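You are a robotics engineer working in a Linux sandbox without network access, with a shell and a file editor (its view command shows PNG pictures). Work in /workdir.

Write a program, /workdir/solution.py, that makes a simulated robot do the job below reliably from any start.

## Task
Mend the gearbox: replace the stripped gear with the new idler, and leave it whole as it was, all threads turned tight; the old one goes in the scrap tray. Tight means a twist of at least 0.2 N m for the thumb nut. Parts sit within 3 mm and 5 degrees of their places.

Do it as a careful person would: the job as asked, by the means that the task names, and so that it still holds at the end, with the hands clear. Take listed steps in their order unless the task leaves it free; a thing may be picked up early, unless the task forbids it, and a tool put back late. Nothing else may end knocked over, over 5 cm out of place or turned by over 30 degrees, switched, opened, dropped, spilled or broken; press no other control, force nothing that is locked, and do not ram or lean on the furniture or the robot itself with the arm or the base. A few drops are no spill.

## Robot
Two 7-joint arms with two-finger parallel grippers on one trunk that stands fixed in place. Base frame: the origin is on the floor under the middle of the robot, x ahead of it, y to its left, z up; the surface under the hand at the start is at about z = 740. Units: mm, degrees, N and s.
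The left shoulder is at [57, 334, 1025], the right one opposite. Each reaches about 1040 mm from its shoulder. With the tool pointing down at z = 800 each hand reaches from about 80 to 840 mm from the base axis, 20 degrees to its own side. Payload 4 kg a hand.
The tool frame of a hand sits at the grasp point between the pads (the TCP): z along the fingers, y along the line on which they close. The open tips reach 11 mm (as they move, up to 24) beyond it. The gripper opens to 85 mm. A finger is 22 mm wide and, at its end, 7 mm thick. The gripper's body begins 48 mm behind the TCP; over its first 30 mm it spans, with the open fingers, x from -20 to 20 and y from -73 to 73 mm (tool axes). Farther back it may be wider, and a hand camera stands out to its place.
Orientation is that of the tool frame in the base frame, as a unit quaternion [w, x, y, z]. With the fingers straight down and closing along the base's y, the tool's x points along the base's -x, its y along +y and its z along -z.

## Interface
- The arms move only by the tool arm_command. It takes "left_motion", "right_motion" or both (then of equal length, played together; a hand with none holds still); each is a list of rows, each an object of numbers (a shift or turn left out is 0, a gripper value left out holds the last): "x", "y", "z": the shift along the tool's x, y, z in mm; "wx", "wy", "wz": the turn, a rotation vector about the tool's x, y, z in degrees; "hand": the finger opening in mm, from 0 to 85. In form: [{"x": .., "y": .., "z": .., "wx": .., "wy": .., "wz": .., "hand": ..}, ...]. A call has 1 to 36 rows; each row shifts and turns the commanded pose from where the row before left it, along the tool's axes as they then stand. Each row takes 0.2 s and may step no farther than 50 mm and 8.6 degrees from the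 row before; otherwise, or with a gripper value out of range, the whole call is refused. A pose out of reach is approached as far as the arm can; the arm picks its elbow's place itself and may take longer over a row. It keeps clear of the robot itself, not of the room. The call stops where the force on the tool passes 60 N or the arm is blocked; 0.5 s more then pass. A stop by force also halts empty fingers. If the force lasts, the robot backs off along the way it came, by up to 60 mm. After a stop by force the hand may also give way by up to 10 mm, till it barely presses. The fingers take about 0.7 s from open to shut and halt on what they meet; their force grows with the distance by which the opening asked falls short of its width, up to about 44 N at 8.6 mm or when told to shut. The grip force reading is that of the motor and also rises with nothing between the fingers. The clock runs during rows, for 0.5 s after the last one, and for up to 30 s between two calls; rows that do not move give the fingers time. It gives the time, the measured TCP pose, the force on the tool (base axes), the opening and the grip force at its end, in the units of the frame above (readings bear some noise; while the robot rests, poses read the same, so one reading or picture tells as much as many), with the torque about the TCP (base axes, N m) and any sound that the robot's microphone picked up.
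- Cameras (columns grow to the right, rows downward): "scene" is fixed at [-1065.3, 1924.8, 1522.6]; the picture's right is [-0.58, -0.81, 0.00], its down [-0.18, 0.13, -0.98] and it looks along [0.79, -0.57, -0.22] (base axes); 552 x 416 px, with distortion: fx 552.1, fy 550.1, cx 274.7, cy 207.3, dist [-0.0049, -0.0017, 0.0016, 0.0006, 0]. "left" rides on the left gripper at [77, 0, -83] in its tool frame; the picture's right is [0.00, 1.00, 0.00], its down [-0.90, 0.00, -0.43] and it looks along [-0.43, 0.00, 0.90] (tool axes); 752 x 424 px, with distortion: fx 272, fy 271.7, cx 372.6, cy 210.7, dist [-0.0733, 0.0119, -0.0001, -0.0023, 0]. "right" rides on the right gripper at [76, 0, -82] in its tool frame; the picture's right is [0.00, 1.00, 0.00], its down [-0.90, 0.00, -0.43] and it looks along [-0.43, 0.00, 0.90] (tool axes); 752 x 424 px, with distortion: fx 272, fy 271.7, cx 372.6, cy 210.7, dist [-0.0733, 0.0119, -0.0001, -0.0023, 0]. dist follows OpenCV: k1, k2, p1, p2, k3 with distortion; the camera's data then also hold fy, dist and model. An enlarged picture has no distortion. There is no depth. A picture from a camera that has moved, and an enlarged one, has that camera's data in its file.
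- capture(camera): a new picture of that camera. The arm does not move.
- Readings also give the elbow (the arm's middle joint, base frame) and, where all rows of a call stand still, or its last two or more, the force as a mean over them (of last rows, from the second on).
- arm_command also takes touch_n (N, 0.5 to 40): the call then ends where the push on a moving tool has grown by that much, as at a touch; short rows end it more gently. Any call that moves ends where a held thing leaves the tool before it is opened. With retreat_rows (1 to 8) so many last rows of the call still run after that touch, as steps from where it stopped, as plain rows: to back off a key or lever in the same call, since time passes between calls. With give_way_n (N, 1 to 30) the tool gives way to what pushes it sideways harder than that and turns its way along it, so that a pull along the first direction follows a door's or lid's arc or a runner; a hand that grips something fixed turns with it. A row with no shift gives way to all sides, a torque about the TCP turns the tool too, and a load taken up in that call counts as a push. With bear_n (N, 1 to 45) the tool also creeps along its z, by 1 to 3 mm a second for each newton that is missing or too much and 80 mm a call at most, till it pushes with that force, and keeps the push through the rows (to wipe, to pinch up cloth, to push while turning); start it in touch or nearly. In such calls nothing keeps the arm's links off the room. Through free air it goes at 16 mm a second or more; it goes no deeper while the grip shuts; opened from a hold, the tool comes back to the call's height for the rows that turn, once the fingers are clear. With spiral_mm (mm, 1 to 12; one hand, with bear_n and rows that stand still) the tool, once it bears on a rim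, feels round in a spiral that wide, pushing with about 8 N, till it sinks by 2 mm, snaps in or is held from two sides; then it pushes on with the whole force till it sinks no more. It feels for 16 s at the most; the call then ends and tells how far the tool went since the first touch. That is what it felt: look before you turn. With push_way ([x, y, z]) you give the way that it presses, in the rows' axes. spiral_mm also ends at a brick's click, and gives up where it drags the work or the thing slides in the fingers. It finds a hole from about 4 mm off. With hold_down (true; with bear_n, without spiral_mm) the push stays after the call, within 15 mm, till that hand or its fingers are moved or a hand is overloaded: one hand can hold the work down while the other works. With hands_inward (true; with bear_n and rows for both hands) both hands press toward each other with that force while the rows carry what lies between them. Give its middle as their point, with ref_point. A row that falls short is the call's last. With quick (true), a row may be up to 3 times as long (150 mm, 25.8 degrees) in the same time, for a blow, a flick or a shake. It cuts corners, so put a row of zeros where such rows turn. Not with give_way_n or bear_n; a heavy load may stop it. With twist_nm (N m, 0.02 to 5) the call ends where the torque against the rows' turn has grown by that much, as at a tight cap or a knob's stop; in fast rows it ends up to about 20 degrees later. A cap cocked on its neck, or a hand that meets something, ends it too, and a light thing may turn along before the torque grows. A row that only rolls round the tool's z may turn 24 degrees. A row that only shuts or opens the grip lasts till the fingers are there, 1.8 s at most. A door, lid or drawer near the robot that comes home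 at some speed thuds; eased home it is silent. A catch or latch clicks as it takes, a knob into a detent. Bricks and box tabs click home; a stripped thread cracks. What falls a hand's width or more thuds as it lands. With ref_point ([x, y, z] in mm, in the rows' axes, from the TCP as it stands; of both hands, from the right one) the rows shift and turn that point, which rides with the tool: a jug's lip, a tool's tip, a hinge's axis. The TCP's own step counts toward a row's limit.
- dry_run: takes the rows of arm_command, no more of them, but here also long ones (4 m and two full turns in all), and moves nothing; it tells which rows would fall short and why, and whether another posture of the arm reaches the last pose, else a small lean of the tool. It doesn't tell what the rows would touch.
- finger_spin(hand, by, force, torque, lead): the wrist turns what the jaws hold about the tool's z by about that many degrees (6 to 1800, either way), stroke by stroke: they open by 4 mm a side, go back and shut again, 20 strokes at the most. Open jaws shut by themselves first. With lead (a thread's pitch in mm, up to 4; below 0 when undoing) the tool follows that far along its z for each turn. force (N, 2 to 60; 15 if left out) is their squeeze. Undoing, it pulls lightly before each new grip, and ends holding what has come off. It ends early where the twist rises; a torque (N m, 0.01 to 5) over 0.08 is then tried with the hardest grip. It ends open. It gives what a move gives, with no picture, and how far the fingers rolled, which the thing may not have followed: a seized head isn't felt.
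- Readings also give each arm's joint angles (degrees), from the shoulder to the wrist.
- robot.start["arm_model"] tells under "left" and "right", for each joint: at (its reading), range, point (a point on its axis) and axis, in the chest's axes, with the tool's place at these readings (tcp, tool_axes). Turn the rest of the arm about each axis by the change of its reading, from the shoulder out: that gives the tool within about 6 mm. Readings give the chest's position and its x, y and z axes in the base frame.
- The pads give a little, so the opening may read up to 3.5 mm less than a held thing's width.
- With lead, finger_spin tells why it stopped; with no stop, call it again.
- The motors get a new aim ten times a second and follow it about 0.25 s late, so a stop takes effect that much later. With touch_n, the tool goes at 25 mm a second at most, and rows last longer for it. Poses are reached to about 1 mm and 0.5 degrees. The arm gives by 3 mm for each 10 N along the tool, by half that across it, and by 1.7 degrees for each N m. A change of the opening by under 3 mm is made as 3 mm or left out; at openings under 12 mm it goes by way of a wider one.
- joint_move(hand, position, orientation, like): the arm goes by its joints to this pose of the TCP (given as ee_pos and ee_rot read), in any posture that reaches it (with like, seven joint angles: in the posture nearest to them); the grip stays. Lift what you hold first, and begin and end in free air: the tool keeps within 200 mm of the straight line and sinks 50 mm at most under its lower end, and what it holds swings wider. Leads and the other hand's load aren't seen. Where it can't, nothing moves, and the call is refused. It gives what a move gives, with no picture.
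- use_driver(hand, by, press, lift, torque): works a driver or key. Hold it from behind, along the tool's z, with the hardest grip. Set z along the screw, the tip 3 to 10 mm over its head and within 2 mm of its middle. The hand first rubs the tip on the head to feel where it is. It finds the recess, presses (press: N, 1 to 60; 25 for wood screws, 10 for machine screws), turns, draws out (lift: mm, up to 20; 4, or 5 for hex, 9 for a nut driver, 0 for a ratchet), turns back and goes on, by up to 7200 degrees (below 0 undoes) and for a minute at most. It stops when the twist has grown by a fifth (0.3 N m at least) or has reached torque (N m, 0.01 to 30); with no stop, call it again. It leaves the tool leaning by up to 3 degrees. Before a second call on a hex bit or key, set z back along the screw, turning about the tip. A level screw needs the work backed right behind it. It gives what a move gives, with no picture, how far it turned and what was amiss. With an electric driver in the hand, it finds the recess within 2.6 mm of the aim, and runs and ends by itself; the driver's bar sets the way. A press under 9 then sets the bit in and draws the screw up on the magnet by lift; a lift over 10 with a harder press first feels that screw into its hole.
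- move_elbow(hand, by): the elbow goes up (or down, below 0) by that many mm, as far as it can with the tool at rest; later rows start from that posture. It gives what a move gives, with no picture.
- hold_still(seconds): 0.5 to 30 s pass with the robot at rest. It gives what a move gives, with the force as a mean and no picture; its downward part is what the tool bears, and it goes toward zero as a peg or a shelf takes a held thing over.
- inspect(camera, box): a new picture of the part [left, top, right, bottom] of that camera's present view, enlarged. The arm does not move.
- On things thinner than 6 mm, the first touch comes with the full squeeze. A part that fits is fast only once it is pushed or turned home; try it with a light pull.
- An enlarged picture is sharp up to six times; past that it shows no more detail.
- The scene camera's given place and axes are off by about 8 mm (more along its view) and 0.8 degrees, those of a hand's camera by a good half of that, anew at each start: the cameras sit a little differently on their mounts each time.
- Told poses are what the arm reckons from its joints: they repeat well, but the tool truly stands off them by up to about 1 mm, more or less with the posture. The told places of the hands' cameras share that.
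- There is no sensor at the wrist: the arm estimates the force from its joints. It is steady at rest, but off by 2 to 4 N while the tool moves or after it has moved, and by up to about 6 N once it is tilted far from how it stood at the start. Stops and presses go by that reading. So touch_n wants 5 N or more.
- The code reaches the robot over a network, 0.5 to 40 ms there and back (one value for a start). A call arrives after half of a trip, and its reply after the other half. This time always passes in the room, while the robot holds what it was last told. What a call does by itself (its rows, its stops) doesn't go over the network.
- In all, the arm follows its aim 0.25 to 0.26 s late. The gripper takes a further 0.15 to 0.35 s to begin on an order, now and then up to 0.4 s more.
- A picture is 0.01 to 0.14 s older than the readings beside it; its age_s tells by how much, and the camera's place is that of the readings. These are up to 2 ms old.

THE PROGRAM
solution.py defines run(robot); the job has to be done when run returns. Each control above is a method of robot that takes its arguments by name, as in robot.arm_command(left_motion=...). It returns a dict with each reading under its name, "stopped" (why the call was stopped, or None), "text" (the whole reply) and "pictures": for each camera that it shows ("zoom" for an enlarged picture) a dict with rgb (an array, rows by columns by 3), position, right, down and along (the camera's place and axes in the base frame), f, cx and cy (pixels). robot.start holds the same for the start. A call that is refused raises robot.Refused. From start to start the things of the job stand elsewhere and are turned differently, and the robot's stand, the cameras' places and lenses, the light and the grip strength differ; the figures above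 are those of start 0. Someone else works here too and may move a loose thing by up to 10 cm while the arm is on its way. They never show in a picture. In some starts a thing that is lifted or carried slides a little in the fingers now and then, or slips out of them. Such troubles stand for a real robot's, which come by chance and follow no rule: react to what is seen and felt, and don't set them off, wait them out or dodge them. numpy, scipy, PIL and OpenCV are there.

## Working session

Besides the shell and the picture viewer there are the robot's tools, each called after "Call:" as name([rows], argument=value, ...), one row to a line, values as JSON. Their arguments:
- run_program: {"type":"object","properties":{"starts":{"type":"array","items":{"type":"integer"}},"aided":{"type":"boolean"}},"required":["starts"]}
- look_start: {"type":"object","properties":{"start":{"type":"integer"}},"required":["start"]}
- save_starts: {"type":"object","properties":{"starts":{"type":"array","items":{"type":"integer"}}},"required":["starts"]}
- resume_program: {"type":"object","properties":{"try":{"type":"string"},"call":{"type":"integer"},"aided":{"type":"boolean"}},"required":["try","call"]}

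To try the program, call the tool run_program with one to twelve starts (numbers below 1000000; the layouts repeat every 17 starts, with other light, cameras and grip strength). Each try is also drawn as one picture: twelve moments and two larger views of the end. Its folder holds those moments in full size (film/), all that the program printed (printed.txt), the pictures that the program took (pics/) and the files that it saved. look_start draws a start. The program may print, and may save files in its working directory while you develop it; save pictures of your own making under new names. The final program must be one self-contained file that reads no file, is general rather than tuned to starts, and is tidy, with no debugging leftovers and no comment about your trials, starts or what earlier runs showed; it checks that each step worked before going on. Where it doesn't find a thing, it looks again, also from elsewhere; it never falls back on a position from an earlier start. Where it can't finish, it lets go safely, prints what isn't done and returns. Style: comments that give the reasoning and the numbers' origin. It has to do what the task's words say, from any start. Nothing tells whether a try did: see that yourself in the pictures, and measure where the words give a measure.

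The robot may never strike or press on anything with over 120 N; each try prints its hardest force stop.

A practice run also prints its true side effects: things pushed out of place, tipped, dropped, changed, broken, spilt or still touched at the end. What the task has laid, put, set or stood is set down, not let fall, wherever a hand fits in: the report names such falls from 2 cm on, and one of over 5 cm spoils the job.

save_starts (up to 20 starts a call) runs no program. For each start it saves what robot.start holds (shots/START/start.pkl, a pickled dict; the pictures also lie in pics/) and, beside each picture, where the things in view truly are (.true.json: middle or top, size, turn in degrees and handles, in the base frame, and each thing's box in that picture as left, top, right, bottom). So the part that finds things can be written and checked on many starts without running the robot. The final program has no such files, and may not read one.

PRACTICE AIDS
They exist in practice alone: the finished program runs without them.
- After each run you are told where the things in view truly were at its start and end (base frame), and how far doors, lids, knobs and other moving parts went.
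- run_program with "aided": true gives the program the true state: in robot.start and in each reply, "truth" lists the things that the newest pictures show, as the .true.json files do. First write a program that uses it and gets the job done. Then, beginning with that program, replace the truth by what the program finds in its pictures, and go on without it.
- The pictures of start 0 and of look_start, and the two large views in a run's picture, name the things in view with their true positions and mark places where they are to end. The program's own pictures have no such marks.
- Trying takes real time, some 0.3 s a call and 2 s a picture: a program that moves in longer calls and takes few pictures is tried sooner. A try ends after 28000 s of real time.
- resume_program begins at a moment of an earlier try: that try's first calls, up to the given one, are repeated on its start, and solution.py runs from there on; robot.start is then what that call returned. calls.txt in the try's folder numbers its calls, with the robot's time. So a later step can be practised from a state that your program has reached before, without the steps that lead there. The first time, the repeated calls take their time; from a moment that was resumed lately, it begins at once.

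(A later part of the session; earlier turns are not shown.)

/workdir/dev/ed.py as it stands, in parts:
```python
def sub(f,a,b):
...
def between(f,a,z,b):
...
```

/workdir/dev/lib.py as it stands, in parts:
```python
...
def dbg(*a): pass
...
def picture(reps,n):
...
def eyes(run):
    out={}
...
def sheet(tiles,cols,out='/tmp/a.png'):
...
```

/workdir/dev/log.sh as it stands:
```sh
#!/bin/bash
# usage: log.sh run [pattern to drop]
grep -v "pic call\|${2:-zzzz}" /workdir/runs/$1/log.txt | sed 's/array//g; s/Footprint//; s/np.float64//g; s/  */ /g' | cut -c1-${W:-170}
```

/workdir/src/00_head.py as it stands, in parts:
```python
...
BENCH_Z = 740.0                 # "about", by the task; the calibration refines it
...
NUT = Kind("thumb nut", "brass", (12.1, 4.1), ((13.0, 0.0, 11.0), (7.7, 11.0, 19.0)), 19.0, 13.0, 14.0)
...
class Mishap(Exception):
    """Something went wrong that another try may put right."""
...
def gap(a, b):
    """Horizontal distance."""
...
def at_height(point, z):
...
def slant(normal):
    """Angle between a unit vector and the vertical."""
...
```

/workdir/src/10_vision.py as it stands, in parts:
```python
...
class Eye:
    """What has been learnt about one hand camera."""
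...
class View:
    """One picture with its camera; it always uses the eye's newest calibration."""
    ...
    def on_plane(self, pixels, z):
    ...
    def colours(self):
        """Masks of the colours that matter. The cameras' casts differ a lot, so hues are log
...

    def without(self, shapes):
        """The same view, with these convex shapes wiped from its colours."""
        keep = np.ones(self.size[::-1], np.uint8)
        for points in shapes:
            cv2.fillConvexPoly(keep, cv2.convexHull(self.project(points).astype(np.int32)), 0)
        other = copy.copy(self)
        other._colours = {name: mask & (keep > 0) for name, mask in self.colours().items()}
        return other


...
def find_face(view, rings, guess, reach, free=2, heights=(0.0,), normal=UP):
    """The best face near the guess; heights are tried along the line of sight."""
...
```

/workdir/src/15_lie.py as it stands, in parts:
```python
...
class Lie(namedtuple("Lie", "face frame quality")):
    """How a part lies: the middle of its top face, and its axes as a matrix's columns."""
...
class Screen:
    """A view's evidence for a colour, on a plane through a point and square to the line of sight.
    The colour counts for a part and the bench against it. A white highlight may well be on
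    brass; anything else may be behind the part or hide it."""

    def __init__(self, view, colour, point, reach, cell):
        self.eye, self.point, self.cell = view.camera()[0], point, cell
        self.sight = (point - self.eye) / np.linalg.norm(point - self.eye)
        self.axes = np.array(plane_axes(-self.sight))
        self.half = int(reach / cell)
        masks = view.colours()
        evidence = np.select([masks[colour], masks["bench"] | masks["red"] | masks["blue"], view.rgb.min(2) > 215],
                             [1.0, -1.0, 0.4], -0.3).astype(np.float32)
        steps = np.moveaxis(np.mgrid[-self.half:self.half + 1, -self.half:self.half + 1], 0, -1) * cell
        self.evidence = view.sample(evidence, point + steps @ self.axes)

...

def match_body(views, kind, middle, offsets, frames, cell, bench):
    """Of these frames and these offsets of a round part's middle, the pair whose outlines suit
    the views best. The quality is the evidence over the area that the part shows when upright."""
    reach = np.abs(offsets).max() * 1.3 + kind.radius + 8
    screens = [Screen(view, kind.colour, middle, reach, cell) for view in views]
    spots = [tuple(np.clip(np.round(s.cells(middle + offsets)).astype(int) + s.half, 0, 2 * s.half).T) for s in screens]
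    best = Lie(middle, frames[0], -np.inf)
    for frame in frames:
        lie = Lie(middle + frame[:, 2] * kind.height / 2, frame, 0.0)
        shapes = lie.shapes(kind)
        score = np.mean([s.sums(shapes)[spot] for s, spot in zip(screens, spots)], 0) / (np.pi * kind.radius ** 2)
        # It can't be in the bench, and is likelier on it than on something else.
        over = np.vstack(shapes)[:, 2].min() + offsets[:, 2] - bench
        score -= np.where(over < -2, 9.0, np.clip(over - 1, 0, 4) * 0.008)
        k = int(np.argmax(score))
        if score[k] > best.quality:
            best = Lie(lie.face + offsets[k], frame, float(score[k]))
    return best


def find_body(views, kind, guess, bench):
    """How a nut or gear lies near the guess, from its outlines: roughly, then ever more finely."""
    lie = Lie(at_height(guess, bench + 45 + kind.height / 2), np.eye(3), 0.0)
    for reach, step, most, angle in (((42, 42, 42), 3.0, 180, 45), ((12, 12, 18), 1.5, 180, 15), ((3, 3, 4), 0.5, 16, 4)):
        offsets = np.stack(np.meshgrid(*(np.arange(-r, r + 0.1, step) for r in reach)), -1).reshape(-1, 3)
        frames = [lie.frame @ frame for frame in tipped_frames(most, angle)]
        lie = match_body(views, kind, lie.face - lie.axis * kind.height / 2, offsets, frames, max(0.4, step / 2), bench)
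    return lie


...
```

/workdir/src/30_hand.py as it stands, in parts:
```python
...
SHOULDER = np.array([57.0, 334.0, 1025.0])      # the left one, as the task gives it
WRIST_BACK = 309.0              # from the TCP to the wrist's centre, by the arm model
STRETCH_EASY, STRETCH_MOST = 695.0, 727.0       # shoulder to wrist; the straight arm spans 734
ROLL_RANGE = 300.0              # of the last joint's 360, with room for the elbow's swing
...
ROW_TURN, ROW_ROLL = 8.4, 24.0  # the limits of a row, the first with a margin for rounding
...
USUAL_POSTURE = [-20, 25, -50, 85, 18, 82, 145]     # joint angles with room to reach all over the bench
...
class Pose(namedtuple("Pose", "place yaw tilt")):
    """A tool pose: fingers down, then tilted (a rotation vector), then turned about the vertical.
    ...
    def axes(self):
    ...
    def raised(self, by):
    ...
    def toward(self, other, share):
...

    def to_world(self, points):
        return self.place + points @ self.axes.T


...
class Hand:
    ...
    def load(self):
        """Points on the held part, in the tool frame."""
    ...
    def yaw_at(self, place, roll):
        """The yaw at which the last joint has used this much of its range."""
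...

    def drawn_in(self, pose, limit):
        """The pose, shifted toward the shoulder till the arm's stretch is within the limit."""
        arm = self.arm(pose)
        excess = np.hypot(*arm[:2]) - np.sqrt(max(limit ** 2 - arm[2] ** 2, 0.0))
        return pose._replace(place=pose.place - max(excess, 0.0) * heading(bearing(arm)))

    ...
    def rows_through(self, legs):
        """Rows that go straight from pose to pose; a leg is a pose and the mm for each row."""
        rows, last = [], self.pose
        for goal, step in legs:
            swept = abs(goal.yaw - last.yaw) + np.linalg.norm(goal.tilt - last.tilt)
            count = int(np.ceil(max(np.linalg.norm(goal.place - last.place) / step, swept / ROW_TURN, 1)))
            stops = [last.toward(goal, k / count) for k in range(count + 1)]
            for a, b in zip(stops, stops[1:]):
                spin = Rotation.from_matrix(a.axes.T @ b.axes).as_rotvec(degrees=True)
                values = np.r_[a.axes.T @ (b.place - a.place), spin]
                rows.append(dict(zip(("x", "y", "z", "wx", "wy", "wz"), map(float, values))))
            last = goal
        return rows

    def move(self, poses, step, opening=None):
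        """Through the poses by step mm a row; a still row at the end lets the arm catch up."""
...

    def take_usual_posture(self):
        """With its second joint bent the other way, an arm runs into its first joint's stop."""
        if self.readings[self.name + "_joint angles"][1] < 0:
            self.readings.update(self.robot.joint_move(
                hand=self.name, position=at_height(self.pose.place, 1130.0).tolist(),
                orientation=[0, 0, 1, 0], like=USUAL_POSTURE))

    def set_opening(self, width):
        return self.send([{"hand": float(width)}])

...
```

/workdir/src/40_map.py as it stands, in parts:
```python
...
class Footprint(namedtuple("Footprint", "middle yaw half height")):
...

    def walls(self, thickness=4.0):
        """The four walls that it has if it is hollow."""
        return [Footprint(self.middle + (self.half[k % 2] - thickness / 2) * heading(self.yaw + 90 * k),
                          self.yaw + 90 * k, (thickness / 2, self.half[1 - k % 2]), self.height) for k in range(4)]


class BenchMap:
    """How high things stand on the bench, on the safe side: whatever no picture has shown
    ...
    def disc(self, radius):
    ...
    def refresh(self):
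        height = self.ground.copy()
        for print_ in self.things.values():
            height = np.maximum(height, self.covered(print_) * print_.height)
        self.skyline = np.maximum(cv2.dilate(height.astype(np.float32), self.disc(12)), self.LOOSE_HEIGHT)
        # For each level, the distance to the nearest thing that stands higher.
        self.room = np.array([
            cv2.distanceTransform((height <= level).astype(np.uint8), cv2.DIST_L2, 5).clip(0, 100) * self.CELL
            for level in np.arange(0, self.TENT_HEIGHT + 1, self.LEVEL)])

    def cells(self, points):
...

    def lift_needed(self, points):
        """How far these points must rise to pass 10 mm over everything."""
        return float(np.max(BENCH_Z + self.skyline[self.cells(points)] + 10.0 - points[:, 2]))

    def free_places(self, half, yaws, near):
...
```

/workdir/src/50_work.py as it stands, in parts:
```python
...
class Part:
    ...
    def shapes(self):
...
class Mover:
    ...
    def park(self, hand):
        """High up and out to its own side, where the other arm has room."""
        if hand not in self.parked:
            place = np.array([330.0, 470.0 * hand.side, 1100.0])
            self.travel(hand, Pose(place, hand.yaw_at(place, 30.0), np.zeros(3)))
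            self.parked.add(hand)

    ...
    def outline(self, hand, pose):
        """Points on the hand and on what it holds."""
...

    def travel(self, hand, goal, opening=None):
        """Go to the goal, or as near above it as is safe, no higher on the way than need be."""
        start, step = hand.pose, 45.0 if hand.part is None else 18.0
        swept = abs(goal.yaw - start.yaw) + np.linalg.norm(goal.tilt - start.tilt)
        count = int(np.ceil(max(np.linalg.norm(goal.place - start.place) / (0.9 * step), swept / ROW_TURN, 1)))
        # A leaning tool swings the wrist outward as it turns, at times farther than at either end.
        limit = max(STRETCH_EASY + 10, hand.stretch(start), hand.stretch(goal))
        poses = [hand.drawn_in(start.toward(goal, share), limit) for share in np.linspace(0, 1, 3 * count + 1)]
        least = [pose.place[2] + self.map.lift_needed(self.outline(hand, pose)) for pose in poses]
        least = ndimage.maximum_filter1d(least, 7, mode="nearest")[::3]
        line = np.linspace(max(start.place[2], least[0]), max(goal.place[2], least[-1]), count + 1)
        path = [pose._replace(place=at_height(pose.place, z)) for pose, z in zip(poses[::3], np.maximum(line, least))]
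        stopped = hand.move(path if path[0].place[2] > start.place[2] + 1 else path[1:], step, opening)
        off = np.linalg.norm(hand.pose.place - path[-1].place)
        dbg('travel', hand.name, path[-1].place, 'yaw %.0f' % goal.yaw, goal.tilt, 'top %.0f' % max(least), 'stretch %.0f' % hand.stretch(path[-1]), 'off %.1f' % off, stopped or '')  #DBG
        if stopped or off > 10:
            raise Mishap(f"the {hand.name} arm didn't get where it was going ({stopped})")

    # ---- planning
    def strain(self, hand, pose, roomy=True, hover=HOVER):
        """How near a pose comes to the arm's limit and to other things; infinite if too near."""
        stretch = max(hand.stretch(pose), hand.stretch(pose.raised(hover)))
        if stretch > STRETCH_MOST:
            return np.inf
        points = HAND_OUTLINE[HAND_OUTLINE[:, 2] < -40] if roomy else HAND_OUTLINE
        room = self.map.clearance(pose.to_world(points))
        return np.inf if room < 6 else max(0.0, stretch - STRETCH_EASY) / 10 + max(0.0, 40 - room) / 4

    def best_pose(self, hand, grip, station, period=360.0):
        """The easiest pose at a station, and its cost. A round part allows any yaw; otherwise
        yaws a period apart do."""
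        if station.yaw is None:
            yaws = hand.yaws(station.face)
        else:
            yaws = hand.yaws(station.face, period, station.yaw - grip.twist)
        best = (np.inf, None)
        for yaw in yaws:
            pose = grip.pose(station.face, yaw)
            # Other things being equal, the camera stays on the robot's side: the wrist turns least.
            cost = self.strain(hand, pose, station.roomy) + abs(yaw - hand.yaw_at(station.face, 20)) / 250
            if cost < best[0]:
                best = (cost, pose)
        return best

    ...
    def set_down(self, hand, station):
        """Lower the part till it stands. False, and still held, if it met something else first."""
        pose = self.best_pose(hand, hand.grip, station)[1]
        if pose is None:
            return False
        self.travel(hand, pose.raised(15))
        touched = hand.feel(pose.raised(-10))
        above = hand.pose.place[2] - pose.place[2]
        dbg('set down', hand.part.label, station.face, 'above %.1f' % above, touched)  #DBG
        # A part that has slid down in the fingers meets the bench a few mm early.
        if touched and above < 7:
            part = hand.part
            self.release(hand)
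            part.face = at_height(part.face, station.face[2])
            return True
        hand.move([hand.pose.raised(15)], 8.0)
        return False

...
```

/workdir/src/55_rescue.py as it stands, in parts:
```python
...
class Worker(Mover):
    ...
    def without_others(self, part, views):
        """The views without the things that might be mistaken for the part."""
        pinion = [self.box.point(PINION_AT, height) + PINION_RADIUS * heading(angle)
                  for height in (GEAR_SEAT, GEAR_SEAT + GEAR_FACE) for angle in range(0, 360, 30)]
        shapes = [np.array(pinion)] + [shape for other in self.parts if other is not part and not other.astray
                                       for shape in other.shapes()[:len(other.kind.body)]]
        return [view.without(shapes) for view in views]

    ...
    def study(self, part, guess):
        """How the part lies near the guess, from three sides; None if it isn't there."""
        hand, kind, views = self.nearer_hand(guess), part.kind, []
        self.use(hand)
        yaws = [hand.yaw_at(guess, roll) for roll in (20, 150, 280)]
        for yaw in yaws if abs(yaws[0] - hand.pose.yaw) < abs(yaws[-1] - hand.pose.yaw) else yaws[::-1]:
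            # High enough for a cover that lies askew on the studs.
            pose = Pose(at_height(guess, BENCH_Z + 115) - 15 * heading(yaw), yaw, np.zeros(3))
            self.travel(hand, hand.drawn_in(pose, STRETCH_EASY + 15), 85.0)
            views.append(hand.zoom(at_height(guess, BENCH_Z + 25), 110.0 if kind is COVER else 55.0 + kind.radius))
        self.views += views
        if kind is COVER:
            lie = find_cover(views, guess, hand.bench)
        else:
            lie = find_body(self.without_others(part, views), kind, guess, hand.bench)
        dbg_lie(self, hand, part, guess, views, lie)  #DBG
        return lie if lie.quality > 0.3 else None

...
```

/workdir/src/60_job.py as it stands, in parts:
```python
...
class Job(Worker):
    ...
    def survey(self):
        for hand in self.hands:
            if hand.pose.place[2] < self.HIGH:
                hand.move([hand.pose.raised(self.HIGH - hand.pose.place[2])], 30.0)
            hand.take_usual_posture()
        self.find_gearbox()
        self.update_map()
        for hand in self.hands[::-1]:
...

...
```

View /tmp/a.png

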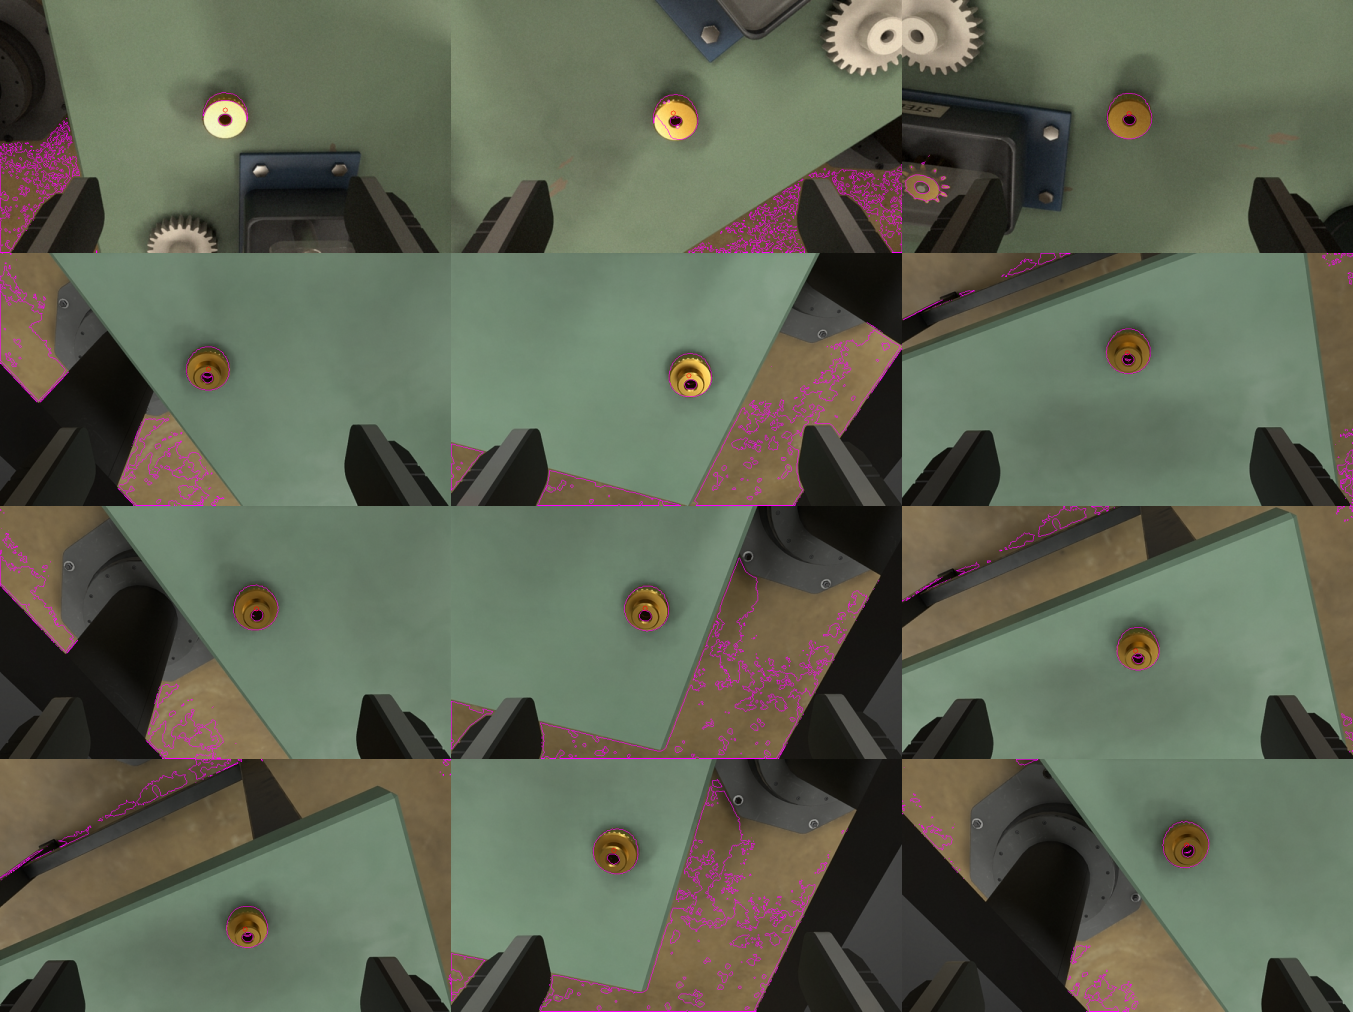

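```bash
cd /workdir && W=260 dev/log.sh 017_start19 "calibr\|stroke\|gearbox" | grep -n "tray\|LIE\|hold\|rescue\|call\|MISHAP\|FAILED" | tail -32; W=200 dev/log.sh 017_start22 "calibr\|stroke\|gearbox\|travel\|tray" | tail -32;  W=200 dev/log.sh 017_start18 "calibr\|stroke\|gearbox\|travel\|tray" | tail -22
```

```text
1: 1 tray (middle=([ 640., -156., 740.]), yaw=96, half=(55.0, 45.0), height=25.0) 1.0
5: 7 tray (middle=([ 640., -156., 740.]), yaw=90, half=(55.0, 45.0), height=25.0) 0.9975573420524597
15: 33 tray (middle=([ 640., -160., 740.]), yaw=90, half=(55.0, 45.0), height=25.0) 0.9989380836486816
23: 49 tray (middle=([ 640., -156., 740.]), yaw=90, half=(55.0, 45.0), height=25.0) 0.9998040199279785
44: 222 LIE 0 thumb nut 2 [615.6 -94.4 749.6] slant 168 az 116 q 0.74 | err [-0. -1. 1.] tilt 180
45: 222 hold cost 15.9 right handle 0 to 90 lean 30 from yaw -190 [-12.06 53.26 0. ] open 38.0 covered 7.9
47: 233 rescue thumb nut 2 touched True [-14.16 -1.09 25.11] w 38.0
50: 245 call 118 ['right hand out of reach, approached as far as the arm can: row 1 (row 1: joint 7 at its end (1 is at the shoulder); short by 1.0 mm and 5.0 degrees)']
52: 245 MISHAP the right arm didn't get where it was going (None)
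53: 246 call 119 ['right hand out of reach, approached as far as the arm can: row 1 (row 1: joint 7 at its end (1 is at the shoulder); short by 6.0 mm and 8.0 degrees)']
55: 246 MISHAP the right arm didn't get where it was going (None)
56: 246 call 120 ['right hand out of reach, approached as far as the arm can: row 1 (row 1: joint 7 at its end (1 is at the shoulder); short by 6.0 mm and 8.0 degrees)']
58: 246 MISHAP the right arm didn't get where it was going (None)
59: 247 call 121 ['right hand out of reach, approached as far as the arm can: row 1 (row 1: joint 7 at its end (1 is at the shoulder); short by 6.0 mm and 8.0 degrees)']
61: 247 MISHAP the right arm didn't get where it was going (None)
62: 248 call 122 ['right hand out of reach, approached as far as the arm can: row 1 (row 1: joint 7 at its end (1 is at the shoulder); short by 6.0 mm and 8.0 degrees)']
64: 248 MISHAP the right arm didn't get where it was going (None)
65: 248 FAILED it went wrong too often
66: 248 call 123 ['right hand out of reach, approached as far as the arm can: row 1 (row 1: joint 7 at its end (1 is at the shoulder); short by 29.0 mm and 4.0 degrees)']
 0 idler (middle=([720., -44., 750.]), yaw=0.0, half=(26.0, 26.0), height=22.5)
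 6 idler (middle=([720., -48., 750.]), yaw=0.0, half=(26.0, 26.0), height=22.5)
 32 idler (middle=([720., -52., 750.]), yaw=0.0, half=(26.0, 26.0), height=22.5)
 48 idler (middle=([724., -48., 750.]), yaw=0.0, half=(26.0, 26.0), height=22.5)
 62 nut rise 0.92 by size [-0.56 0.69 1.35] q 1.00
 158 pull 4.0
 168 set down thumb nut 1 [588. 136. 759.24] above -1.0 True
 172 examine thumb nut 1 [587.13 134.93 760.81] [-1.07 -1.34 1.57] q 1.00
 178 close thumb nut 1 [-0.1 -0.21 0.16] w 25.5 force 49.6 False
 179 RECOVERED 0
 184 DROPPED at [651.4 37.9 850.6]
 192 candidates thumb nut 1 [(0.78, ([624., 123.])), (0.57, ([624., 120.])), (0.26, ([481., -90.])), (0.2, ([639., -95.])), (0.15, ([639., -95.]))]
 203 LIE 0 thumb nut 1 [628.4 125.9 749.2] slant 176 az -135 q 0.60 | err [ 0. -0. 0.] tilt 180
 203 hold cost 16.0 left handle 0 to 90 lean -50 from yaw -14 [ -3.73 -37.95 0. ] open 38.0 covered 4.2
 212 rescue thumb nut 1 touched False [0.46 0.32 0.23] w 26.0
 226 set down thumb nut 1 [588. 160. 759.24] above 1.0 True
 238 call 99 ['left hand out of reach, approached as far as the arm can: row 2 (row 2: joint 7 at its end (1 is at the shoulder); short by 1.0 mm and 4.0 degrees)']
 238 MISHAP the left arm didn't get where it was going (None)
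 239 call 100 ['left hand out of reach, approached as far as the arm can: row 1 (row 1: joint 7 at its end (1 is at the shoulder); short by 6.0 mm and 8.0 degrees)']
 239 MISHAP the left arm didn't get where it was going (None)
 240 call 101 ['left hand out of reach, approached as far as the arm can: row 1 (row 1: joint 7 at its end (1 is at the shoulder); short by 6.0 mm and 8.0 degrees)']
 240 MISHAP the left arm didn't get where it was going (None)
 241 call 102 ['left hand out of reach, approached as far as the arm can: row 1 (row 1: joint 7 at its end (1 is at the shoulder); short by 6.0 mm and 8.0 degrees)']
 241 MISHAP the left arm didn't get where it was going (None)
 241 call 103 ['left hand out of reach, approached as far as the arm can: row 1 (row 1: joint 7 at its end (1 is at the shoulder); short by 6.0 mm and 8.0 degrees)']
 241 MISHAP the left arm didn't get where it was going (None)
 241 FAILED it went wrong too often
 242 call 104 ['left hand out of reach, approached as far as the arm can: row 1 (row 1: joint 6, 7 at its end (1 is at the shoulder); short by 29.0 mm and 4.0 degrees)']
 190 DROPPED at [ 712.2 -107.6 856.1]
 197 candidates thumb nut 2 [(0.71, ([705., 30.])), (0.52, ([705., 30.])), (0.28, ([ 492., -328.])), (0.27, ([635., -65.])), (0.25, ([ 492., -213.]))]
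 208 LIE 0 thumb nut 2 [711.7 38.4 749.1] slant 176 az -60 q 0.99 | err [-0. 1. 0.] tilt 180
 208 hold cost 23.2 left handle 0 to 180 lean 0 from yaw -0 [-3.46 -2. 0. ] open 38.0 covered 8.4
 224 rescue thumb nut 2 touched False [ 1.8 -0.28 1.28] w 26.1
 232 set down thumb nut 2 [624. 136. 759.58] above -1.1 True
 246 LIE 1 thumb nut 2 [624.5 136.1 749.6] slant 176 az -75 q 0.70 | err [-0. 0. 1.] tilt 180
 246 hold cost 18.1 left handle 0 to 90 lean -50 from yaw 1 [ -4.21 -40.97 0. ] open 38.0 covered 4.2
 262 rescue thumb nut 2 touched False [ 0.21 -0.06 0.1 ] w 26.1
 275 set down thumb nut 2 [588. 160. 759.58] above 0.2 True
 288 call 118 ['left hand out of reach, approached as far as the arm can: row 2 (row 2: joint 7 at its end (1 is at the shoulder); short by 1.0 mm and 4.0 degrees)']
 288 MISHAP the left arm didn't get where it was going (None)
 288 call 119 ['left hand out of reach, approached as far as the arm can: row 1 (row 1: joint 7 at its end (1 is at the shoulder); short by 6.0 mm and 8.0 degrees)']
 288 MISHAP the left arm didn't get where it was going (None)
 289 call 120 ['left hand out of reach, approached as far as the arm can: row 1 (row 1: joint 7 at its end (1 is at the shoulder); short by 6.0 mm and 8.0 degrees)']
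 289 MISHAP the left arm didn't get where it was going (None)
 290 call 121 ['left hand out of reach, approached as far as the arm can: row 1 (row 1: joint 7 at its end (1 is at the shoulder); short by 6.0 mm and 8.0 degrees)']
 290 MISHAP the left arm didn't get where it was going (None)
 290 call 122 ['left hand out of reach, approached as far as the arm can: row 1 (row 1: joint 7 at its end (1 is at the shoulder); short by 6.0 mm and 8.0 degrees)']
 290 MISHAP the left arm didn't get where it was going (None)
 290 FAILED it went wrong too often
 291 call 123 ['left hand out of reach, approached as far as the arm can: row 1 (row 1: joint 7 at its end (1 is at the shoulder); short by 36.0 mm and 5.0 degrees)']
```

```bash
cd /workdir && cp -r src dev/src_v2 && cat > /tmp/e.py <<'E'
exec(open('/workdir/dev/ed.py').read())
# ---- wrist
sub('30_hand.py','''WRIST_BACK = 309.0              # from the TCP to the wrist's centre, by the arm model
''','''UPPER_ARM, FOREARM, WRIST_BACK = 424.0, 314.0, 309.0    # the last up to the TCP; by the arm model
''')
sub('30_hand.py','''    def drawn_in(self''','''    def wrist_bend(self, pose):
        """The least angle between tool and forearm, wherever the arm puts its elbow. Near 0 the
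        wrist may flip over, and at 117 it is at its stop."""
        arm, stretch = self.arm(pose), self.stretch(pose)
        forearm = (stretch ** 2 + FOREARM ** 2 - UPPER_ARM ** 2) / (2 * stretch * FOREARM)
        return float(np.degrees(np.arccos(arm @ pose.axes[:, 2] / stretch) - np.arccos(min(forearm, 1.0))))

    def drawn_in(self''')
between('30_hand.py','    def take_usual_posture','    def set_opening','''    def is_contorted(self):
        """With the shoulder or the wrist bent the other way, the arm soon runs into a joint's stop."""
        joints = self.readings[self.name + "_joint angles"]
        return joints[1] < 0 or joints[5] < 0 or abs(joints[4]) > 120

    def take_usual_posture(self):
        """By the joints. The tool may stray and sink 50 mm, so this is done above the leaflets."""
        high = self.drawn_in(Pose(at_height(self.pose.place, 1110.0), 0.0, np.zeros(3)), STRETCH_EASY - 40).place
        self.move([self.pose.raised(60), self.pose._replace(place=high)], 30.0)
        self.readings.update(self.robot.joint_move(hand=self.name, position=high.tolist(), orientation=[0, 0, 1, 0],
                                                   like=USUAL_POSTURE))

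''')
sub('60_job.py','''            hand.take_usual_posture()
''','''            if hand.is_contorted():
                hand.take_usual_posture()
''')
sub('50_work.py','np.array([330.0, 470.0 * hand.side, 1100.0])','np.array([420.0, 500.0 * hand.side, 1070.0])')
between('50_work.py','    def travel(self','    # ---- planning','''    def travel(self, hand, goal, opening=None):
        """Go to the goal, or as near above it as is safe, no higher on the way than need be."""
        if hand.part is None and hand.is_contorted():
            hand.take_usual_posture()
        start, step = hand.pose, 45.0 if hand.part is None else 18.0
        stops = [start, goal]
        if abs(goal.yaw - start.yaw) > 30:
            # Swung round at a steep lean, the tool would come into line with the forearm.
            stops[1:1] = [pose._replace(tilt=np.zeros(3)) for pose in stops if np.linalg.norm(pose.tilt) > 22]
        # A leaning tool swings the wrist outward as it turns, at times farther than at either end.
        limit = max(STRETCH_EASY + 10, hand.stretch(start), hand.stretch(goal))
        poses = [start] + [hand.drawn_in(a.toward(b, share), limit) for a, b in zip(stops, stops[1:])
                           for share in np.linspace(0, 1, 3 * a.rows_to(b, 0.9 * step) + 1)[1:]]
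        # Round about where it has just been looking, nothing unseen can stand.
        floor = 0.0 if gap(start.place, goal.place) < 70 else BenchMap.LOOSE_HEIGHT
        least = [pose.place[2] + self.map.lift_needed(self.outline(hand, pose), floor) for pose in poses]
        least = ndimage.maximum_filter1d(least, 7, mode="nearest")[::3]
        line = np.linspace(max(start.place[2], least[0]), max(goal.place[2], least[-1]), len(least))
        path = [pose._replace(place=at_height(pose.place, z)) for pose, z in zip(poses[::3], np.maximum(line, least))]
        stopped = hand.move(path if path[0].place[2] > start.place[2] + 1 else path[1:], step, opening)
        off = np.linalg.norm(hand.pose.place - path[-1].place)
        dbg('travel', hand.name, path[-1].place, 'yaw %.0f' % goal.yaw, goal.tilt, 'top %.0f' % max(least), 'stretch %.0f' % hand.stretch(path[-1]), 'bend %.0f' % hand.wrist_bend(path[-1]), np.round(hand.readings[hand.name + '_joint angles'][4:]), 'off %.1f' % off, stopped or '')  #DBG
        if stopped or off > 10:
            raise Mishap(f"the {hand.name} arm didn't get where it was going ({stopped})")

''')
sub('30_hand.py','''    def to_world(self, points):''','''    def rows_to(self, other, step):
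        """How many rows it takes to get there, at step mm a row."""
        swept = abs(other.yaw - self.yaw) + np.linalg.norm(other.tilt - self.tilt)
        return int(np.ceil(max(np.linalg.norm(other.place - self.place) / step, swept / ROW_TURN, 1)))

    def to_world(self, points):''')
sub('30_hand.py','''            swept = abs(goal.yaw - last.yaw) + np.linalg.norm(goal.tilt - last.tilt)
            count = int(np.ceil(max(np.linalg.norm(goal.place - last.place) / step, swept / ROW_TURN, 1)))
''','''            count = last.rows_to(goal, step)
''')
sub('50_work.py','''        """How near a pose comes to the arm's limit and to other things; infinite if too near."""
        stretch = max(hand.stretch(pose), hand.stretch(pose.raised(hover)))
        if stretch > STRETCH_MOST:
            return np.inf
''','''        """How near a pose comes to the arm's limits and to other things; infinite if too near."""
        stretch, bend = max(hand.stretch(pose), hand.stretch(pose.raised(hover))), hand.wrist_bend(pose)
        if stretch > STRETCH_MOST or not 6 < bend < 110:
            return np.inf
''')
sub('50_work.py','''        return np.inf if room < 6 else max(0.0, stretch - STRETCH_EASY) / 10 + max(0.0, 40 - room) / 4
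''','''        if room < 6:
            return np.inf
        return max(0.0, stretch - STRETCH_EASY) / 10 + max(0.0, 25 - bend) / 3 + max(0.0, 40 - room) / 4
''')
sub('50_work.py','''        best = (np.inf, None)
        for yaw in yaws:
            pose = grip.pose(station.face, yaw)
            # Other things being equal, the camera stays on the robot's side: the wrist turns least.
            cost = self.strain(hand, pose, station.roomy) + abs(yaw - hand.yaw_at(station.face, 20)) / 250
''','''        # Other things being equal, the wrist turns least: from where it is, or mostly is.
        best, handy = (np.inf, None), hand.yaw_at(station.face, 20) if hand.part is None else hand.pose.yaw
        for yaw in yaws:
            pose = grip.pose(station.face, yaw)
            cost = self.strain(hand, pose, station.roomy) + abs(yaw - handy) / 250
''')
sub('50_work.py','self.travel(hand, pose.raised(15))\n        touched','self.travel(hand, pose.raised(12))\n        touched')
# ---- map
sub('40_map.py','self.skyline = np.maximum(cv2.dilate(height.astype(np.float32), self.disc(12)), self.LOOSE_HEIGHT)','self.skyline = cv2.dilate(height.astype(np.float32), self.disc(12))')
sub('40_map.py','''    def lift_needed(self, points):
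        """How far these points must rise to pass 10 mm over everything."""
        return float(np.max(BENCH_Z + self.skyline[self.cells(points)] + 10.0 - points[:, 2]))
''','''    def height_at(self, points, floor=LOOSE_HEIGHT):
        return BENCH_Z + np.maximum(self.skyline[self.cells(points)], floor)

    def lift_needed(self, points, floor=LOOSE_HEIGHT):
        """How far these points must rise to pass 10 mm over everything."""
        return float(np.max(self.height_at(points, floor) + 10.0 - points[:, 2]))

    def on_top(self, view):
        """The mask of the view's pixels that look at the bench rather than past it."""
        pixels = np.dstack(np.meshgrid(*(np.arange(2.0, size, 4) for size in view.size)))
        return cv2.resize(self.top[self.cells(view.on_plane(pixels, BENCH_Z))], tuple(view.size))
''')
sub('40_map.py','def walls(self, thickness=4.0):','def walls(self, thickness=8.0):')
sub('10_vision.py','''    def without(self, shapes):
        """The same view, with these convex shapes wiped from its colours."""
        keep = np.ones(self.size[::-1], np.uint8)
''','''    def without(self, shapes, keep):
        """The same view, with its colours only in the mask to keep and outside these convex shapes."""
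''')
sub('55_rescue.py','''        """The views without the things that might be mistaken for the part."""''','''        """The views without what might be mistaken for the part; the floor is as yellow as brass."""''')
sub('55_rescue.py','view.without(shapes) for','view.without(shapes, self.map.on_top(view)) for')
# ---- body fit
sub('15_lie.py','''    The colour counts for a part and the bench against it. A white highlight may well be on
    brass; anything else may be behind the part or hide it."""''','''    The colour counts for a part and the bench against it. Glare may well be on a part;
    anything else may be behind it or hide it."""''')
sub('15_lie.py','''view.rgb.min(2) > 215],
                             [1.0, -1.0, 0.4], -0.3)''','''view.rgb[..., 0] > 235],
                             [1.0, -1.0, 0.7], -0.3)''')
sub('15_lie.py','def match_body(views, kind, middle, offsets, frames, cell, bench):','def match_body(views, kind, middle, offsets, frames, cell, bench, height_at):')
sub('15_lie.py','''    best = Lie(middle, frames[0], -np.inf)
''','''    best, highest = Lie(middle, frames[0], -np.inf), height_at(middle + offsets) - bench
''')
sub('15_lie.py','''        # It can't be in the bench, and is likelier on it than on something else.''','''        # It can be neither in the bench nor in the air, and is likelier on it than on something else.''')
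sub('15_lie.py','np.where(over < -2, 9.0,','np.where((over < -2) | (over > highest), 9.0,')
sub('15_lie.py','def find_body(views, kind, guess, bench):','def find_body(views, kind, guess, bench, height_at):')
sub('15_lie.py','''        lie = match_body(views, kind, lie.face - lie.axis * kind.height / 2, offsets, frames, max(0.4, step / 2), bench)''','''        middle = lie.face - lie.axis * kind.height / 2
        lie = match_body(views, kind, middle, offsets, frames, max(0.4, step / 2), bench, height_at)''')
sub('55_rescue.py','kind, guess, hand.bench)','kind, guess, hand.bench, self.map.height_at)')
E
python3 /tmp/e.py && cat > /tmp/l2.py <<'E'
exec(open('/workdir/dev/lib.py').read())
import os
for run in sorted(os.listdir('/workdir/runs')):
    f=f'/workdir/runs/{run}/lies.pkl'
    if not os.path.exists(f): continue
    start,reps=load(run); E=eyes(run)
    m=BenchMap(); m.survey(E['left'][2]+E['right'][2]+[View(start['pictures'][h],E[h][0]) for h in E],{})
    for k,L in enumerate(pickle.load(open(f,'rb'))):
        e=Eye(); e.error=L['err']; e.bench_tint=L['tint']
        V=[View(dict(p,rgb=cv2.imdecode(p['rgb'],1)),e) for p in L['pics']]
        t0=time.time()
        lie=find_body([v.without(L['wipe'],m.on_top(v)) for v in V],NUT,L['guess'],L['bench'],m.height_at)
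        mid=lie.face-lie.axis*9.5; t=L['truth']
        rings=[find_face(v,NUT.rings,at_height(mid,L['bench']+19),6.0,3).quality for v in V]
        print(run,k,'slant %.0f q %.2f'%(slant(lie.axis),lie.quality),(mid-t['centre']).round(0) if t else '',t['tilt'] if t else '',np.round(rings,2),'%.1fs'%(time.time()-t0))
E
python3 /tmp/l2.py
```

```text
017_start18 0 slant 176 q 0.99 [-0.  1.  0.] 180 [0.61 0.48 0.45] 1.0s
017_start18 1 slant 176 q 0.84 [-0.  0.  1.] 180 [0.49 0.64 0.62] 1.0s
017_start19 0 slant 168 q 0.83 [-0. -1.  1.] 180 [0.58 0.64 0.54] 1.0s
017_start20 0 slant 172 q 0.78 [-1. -0.  1.] 180 [0.61 0.61 0.58] 1.1s
017_start20 1 slant 176 q 0.74   [0.56 0.6  0.63] 1.1s
017_start20 2 slant 87 q 0.76 [-0.  0.  1.] 90 [0.42 0.46 0.44] 1.1s
017_start20 3 slant 63 q 0.89 [-0. -0.  1.] 58 [0.29 0.47 0.4 ] 1.1s
017_start20 4 slant 176 q 0.90   [0.62 0.59 0.51] 1.1s
017_start21 0 slant 61 q 0.68 [0. 2. 2.] 0 [0.96 0.99 1.  ] 1.0s
017_start21 1 slant 63 q 0.90 [ 0. -1.  1.] 58 [0.24 0.5  0.44] 1.1s
017_start21 2 slant 176 q 0.88   [0.59 0.59 0.5 ] 1.0s
017_start22 0 slant 176 q 0.78 [ 0. -0.  0.] 180 [0.65 0.61 0.56] 1.1s
017_start25 0 slant 63 q 0.86 [-1.  0.  1.] 58 [0.35 0.51 0.35] 1.1s
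017_start25 1 slant 66 q 0.88 [-2.  1.  2.] 58 [0.41 0.2  0.33] 1.1s
017_start25 2 slant 172 q 0.94 [-0.  1.  2.] 180 [0.49 0.6  0.51] 1.1s
017_start25 3 slant 176 q 0.92 [-1.  1.  1.] 180 [0.56 0.63 0.53] 1.1s
017_start25 4 slant 172 q 0.94 [-0.  1.  2.] 180 [0.58 0.51 0.56] 1.1s
017_start25 5 slant 63 q 0.91 [-1.  0.  1.] 58 [0.43 0.53 0.36] 1.1s
017_start25 6 slant 172 q 0.93   [0.55 0.59 0.54] 1.1s
```

```bash
cd /workdir && for k in "thumb nut" cover "stripped" idler; do echo $k: $(cat runs/01[2-7]*/log.txt | grep "examine $k" | sed 's/.*q //' | sort -n | head -14 | tr '\n' ' '); done; for k in "thumb nut" cover "stripped" idler; do echo grip $k: $(cat runs/01[2-7]*/log.txt | grep " grip $k" | sed 's/.* q //; s/ w.*//' | sort -n | head -14 | tr '\n' ' '); done;  for k in cover idler; do echo seated $k: $(cat runs/01[2-7]*/log.txt | grep "seated? $k" | sed 's/.* q //; s/ w.*//' | sort -n | head -14 | tr '\n' ' '); done; echo rise $(cat runs/01[2-7]*/log.txt | grep "nut rise" | sed 's/.* q //; s/ w.*//' | sort -n | head -24 | tr '\n' ' ')
```

```text
thumb nut: 0.00 0.00 0.00 0.31 0.31 0.33 0.35 0.54 0.76 0.77 0.78 0.79 0.83 0.87
cover: 0.33 0.50 0.50 0.52 0.52 0.53 0.72 0.73 0.73 0.88 0.88 0.89 0.90 0.90
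stripped: 0.56 0.58 0.58 0.60 0.64 0.65 0.66 0.66 0.67 0.67 0.67 0.67 0.67 0.67
idler: 0.40 0.40 0.47 0.47 0.50 0.52 0.69 0.69 0.70 0.70 0.72 0.73 0.74 0.74
grip thumb nut: 0.53 0.94 0.97 0.97 0.97 0.97 0.97 0.98 0.98 0.98 0.99 0.99 0.99 0.99
grip cover: 0.74 0.95 0.97 0.97 0.97 0.97 0.99 0.99 0.99 1.00 1.00 1.00 1.00 1.00
grip stripped:
grip idler: 0.72 0.74 0.76 0.76 0.77 0.77 0.77 0.78 0.78 0.80 0.81 0.81 0.83 0.83
seated cover: 0.65 0.67 0.68 0.89 0.90 0.94 0.96 0.98 0.98 0.99 0.99 0.99 0.99 1.00
seated idler: 0.64 0.73 0.73 0.74 0.76 0.76 0.78 0.79 0.79 0.79 0.80 0.81 0.81 0.81
rise 0.51 0.51 0.52 0.53 0.81 0.88 0.88 0.88 0.89 0.89 0.89 0.90 0.90 0.90 0.90 0.90 0.90 0.90 0.90 0.90 0.90 0.90 0.91 0.91
```

```bash
cd /workdir && grep "examine cover" runs/01[2-7]*/log.txt | awk '$NF<0.8' | sed 's/  */ /g' | cut -c1-150;  grep "examine thumb" runs/01[2-7]*/log.txt | awk '$NF<0.85 && $NF>0.4' | sed 's/  */ /g'| cut -c1-150
```

```text
runs/012_start2/log.txt: 318 examine cover [630.37 77.77 807.61] [ 0.56 0.51 -1.01] q 0.72
runs/014_start12/log.txt: 370 examine cover [586.36 180.29 766.07] [45.23 -5.46 7.3 ] q 0.52
runs/014_start12/log.txt: 382 examine cover [636.72 232.95 758.61] [ 5.6 -0.3 -0.17] q 0.50
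runs/014_start12/log.txt: 395 examine cover [636.53 232.84 759.39] [0.4 2.09 0.62] q 0.50
runs/014_start14/log.txt: 377 examine cover [ 732.3 -102.1 758.92] [-0.02 0.04 -0.34] q 0.73
runs/014_start19/log.txt: 318 examine cover [630.56 78.79 807.61] [ 0.49 0.41 -0.24] q 0.73
runs/014_start21/log.txt: 353 examine cover [577.46 184.01 755.67] [ 3.03 -2.09 -3.21] q 0.52
runs/014_start21/log.txt: 360 examine cover [ 602.97 -200.54 757.36] [ 1.05 0.86 -1.52] q 0.53
runs/014_start21/log.txt: 362 examine cover [482.44 -55.77 763.09] [-46.99 -31.87 4.21] q 0.33
runs/012_start0/log.txt: 551 examine thumb nut 2 [732.28 -90.85 760. ] [0.17 0.61 1.07] q 0.83
runs/012_start2/log.txt: 424 examine thumb nut 1 [635.55 280.38 760.94] [-0.85 0.18 1.32] q 0.77
runs/013_start1/log.txt: 411 examine thumb nut 1 [587.09 135.41 760.7 ] [-0.59 0.09 1.77] q 0.79
runs/013_start1/log.txt: 438 examine thumb nut 1 [575.85 175.44 759.04] [0.86 2.77 0.11] q 0.54
runs/013_start8/log.txt: 422 examine thumb nut 1 [660.29 158.31 761.39] [-0.33 -2.07 1.89] q 0.76
runs/017_start18/log.txt: 180 examine thumb nut 2 [ 720.49 -114.81 760.58] [-0.39 0.69 1.02] q 0.78
```

```bash
cd /workdir && grep -n -A28 "put the cover back" runs/014_start12/log.txt | sed 's/  */ /g' | cut -c1-170
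```

```text
115: 368 ===== put the cover back
116- 370 travel left [541.13 185.75 814.27] yaw 0 [0. 0. 0.] top 848 stretch 516 off 1.1 
117- 370 pic call 147 inspect
118- 370 examine cover [586.36 180.29 766.07] [45.23 -5.46 7.3 ] q 0.52
119- 370 bush 0 q 0.17 dist 53.92
120- 370 bush 20 q 0.26 dist 44.03
121- 370 bush -20 q 0.17 dist 52.89
122- 370 bush 40 q 0.40 dist 44.10
123- 370 bush -40 q 0.22 dist 51.84
124- 370 bush 60 q 0.42 dist 44.11
125- 370 bush -60 q 0.00 dist 54.12
126- 370 bush -80 q 0.00 dist 39.39
127- 370 bush -100 q 0.19 dist 50.66
128- 370 bush 120 q 0.14 dist 52.19
129- 370 bush -120 q 0.00 dist 43.04
130- 370 bush 140 q 0.28 dist 57.95
131- 370 bush -140 q 0.00 dist 48.27
132- 370 bush 160 q 0.40 dist 55.43
133- 370 bush -160 q 0.22 dist 54.41
134- 370 bush 180 q 0.17 dist 55.63
135- 372 travel left [586.07 188.08 930. ] yaw 5 [ 0. -0. 0.] top 848 stretch 589 off 1.1 
136- 372 pic call 149 capture
137- 377 travel left [496.19 183.41 930. ] yaw 181 [ 0. -0. 0.] top 848 stretch 511 off 0.9 
138- 377 pic call 151 capture
139- 377 candidates cover [(np.float32(0.76), array([631., 111.])), (np.float32(0.74), array([631., 233.])), (np.float32(0.7), array([616., 138.])), (np.float32(0.47), ar
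140- 382 travel left [631.13 233.25 814.27] yaw 0 [0. 0. 0.] top 804 stretch 591 off 1.3 
141- 382 pic call 153 inspect
142- 382 examine cover [636.72 232.95 758.61] [ 5.6 -0.3 -0.17] q 0.50
143- 382 bush 0 q 0.30 dist 46.31
```

```bash
cd /workdir && sed -n 144,200p runs/014_start12/log.txt | grep -v "bush.*q 0.[0-4]" | sed 's/  */ /g' | cut -c1-170 | head -24; cat > /tmp/l.py <<'E'
exec(open('/workdir/dev/lib.py').read())
s,reps=load('014_start12')
sheet([picture(reps,n)['rgb'][...,::-1] for n in (147,149,151,153)],2)
E
python3 /tmp/l.py
```

```text
 384 travel left [ 620.82 86.4 1040. ] yaw -4 [ 0. -0. 0.] top 848 stretch 696 off 1.5 
 384 pic call 155 capture
 390 travel left [ 585.5 68.97 1040. ] yaw 173 [ 0. -0. 0.] top 848 stretch 674 off 1.4 
 390 pic call 157 capture
 390 candidates cover [(np.float32(0.91), array([636., 231.])), (np.float32(0.82), array([521., 103.])), (np.float32(0.79), array([626., 161.])), (np.float32(0.79), array
 395 travel left [636.13 230.75 814.27] yaw 0 [0. 0. 0.] top 848 stretch 596 off 1.1 
 395 pic call 159 inspect
 395 examine cover [636.53 232.84 759.39] [0.4 2.09 0.62] q 0.50
 397 travel left [521.13 103.25 814.27] yaw 0 [0. 0. 0.] top 848 stretch 528 off 1.1 
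 397 pic call 161 inspect
 397 examine cover [522.77 103.16 758.81] [ 1.64 -0.09 0.04] q 1.00
 397 bush 0 q 1.00 dist 50.35
 403 close cover [ 0.4 -0.56 0.53] w 22.0 force 50.2 False
 406 travel left [630.26 78.34 855.5 ] yaw 0 [0. 0. 0.] top 856 stretch 643 off 1.2 
 406 pic call 167 inspect
 406 grip cover [0.36 0.67 0.66] tilt 0.2 q 0.99 w 22.0
 406 bush 0 q 0.94 dist 50.29
 411 lowered cover 7.0 above 0.6 off before [-0.45 -0.18] after [0.05 0.12] yaw off -0.2
 414 pic call 173 inspect
 414 seated? cover [-0.49 0.17 0.68] q 0.98
 414 ===== screw the first thumb nut tight
 417 travel left [635.47 232.6 811.77] yaw 90 [0. 0. 0.] top 848 stretch 595 off 1.0 Traceback (most recent call last):
  File "/tmp/l.py", line 3, in <module>
    sheet([picture(reps,n)['rgb'][...,::-1] for n in (147,149,151,153)],2)
    ~~~~~^^^^^^^^^^^^^^^^^^^^^^^^^^^^^^^^^^^^^^^^^^^^^^^^^^^^^^^^^^^^^^^^^
  File "<string>", line 24, in sheet
    return _nx.concatenate(arrs, 1, dtype=dtype, casting=casting)
           ~~~~~~~~~~~~~~~^^^^^^^^^^^^^^^^^^^^^^^^^^^^^^^^^^^^^^^
ValueError: all the input array dimensions except for the concatenation axis must match exactly, but along dimension 0, the array at index 0 has size 421 and the array at index 1 has size 424
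```

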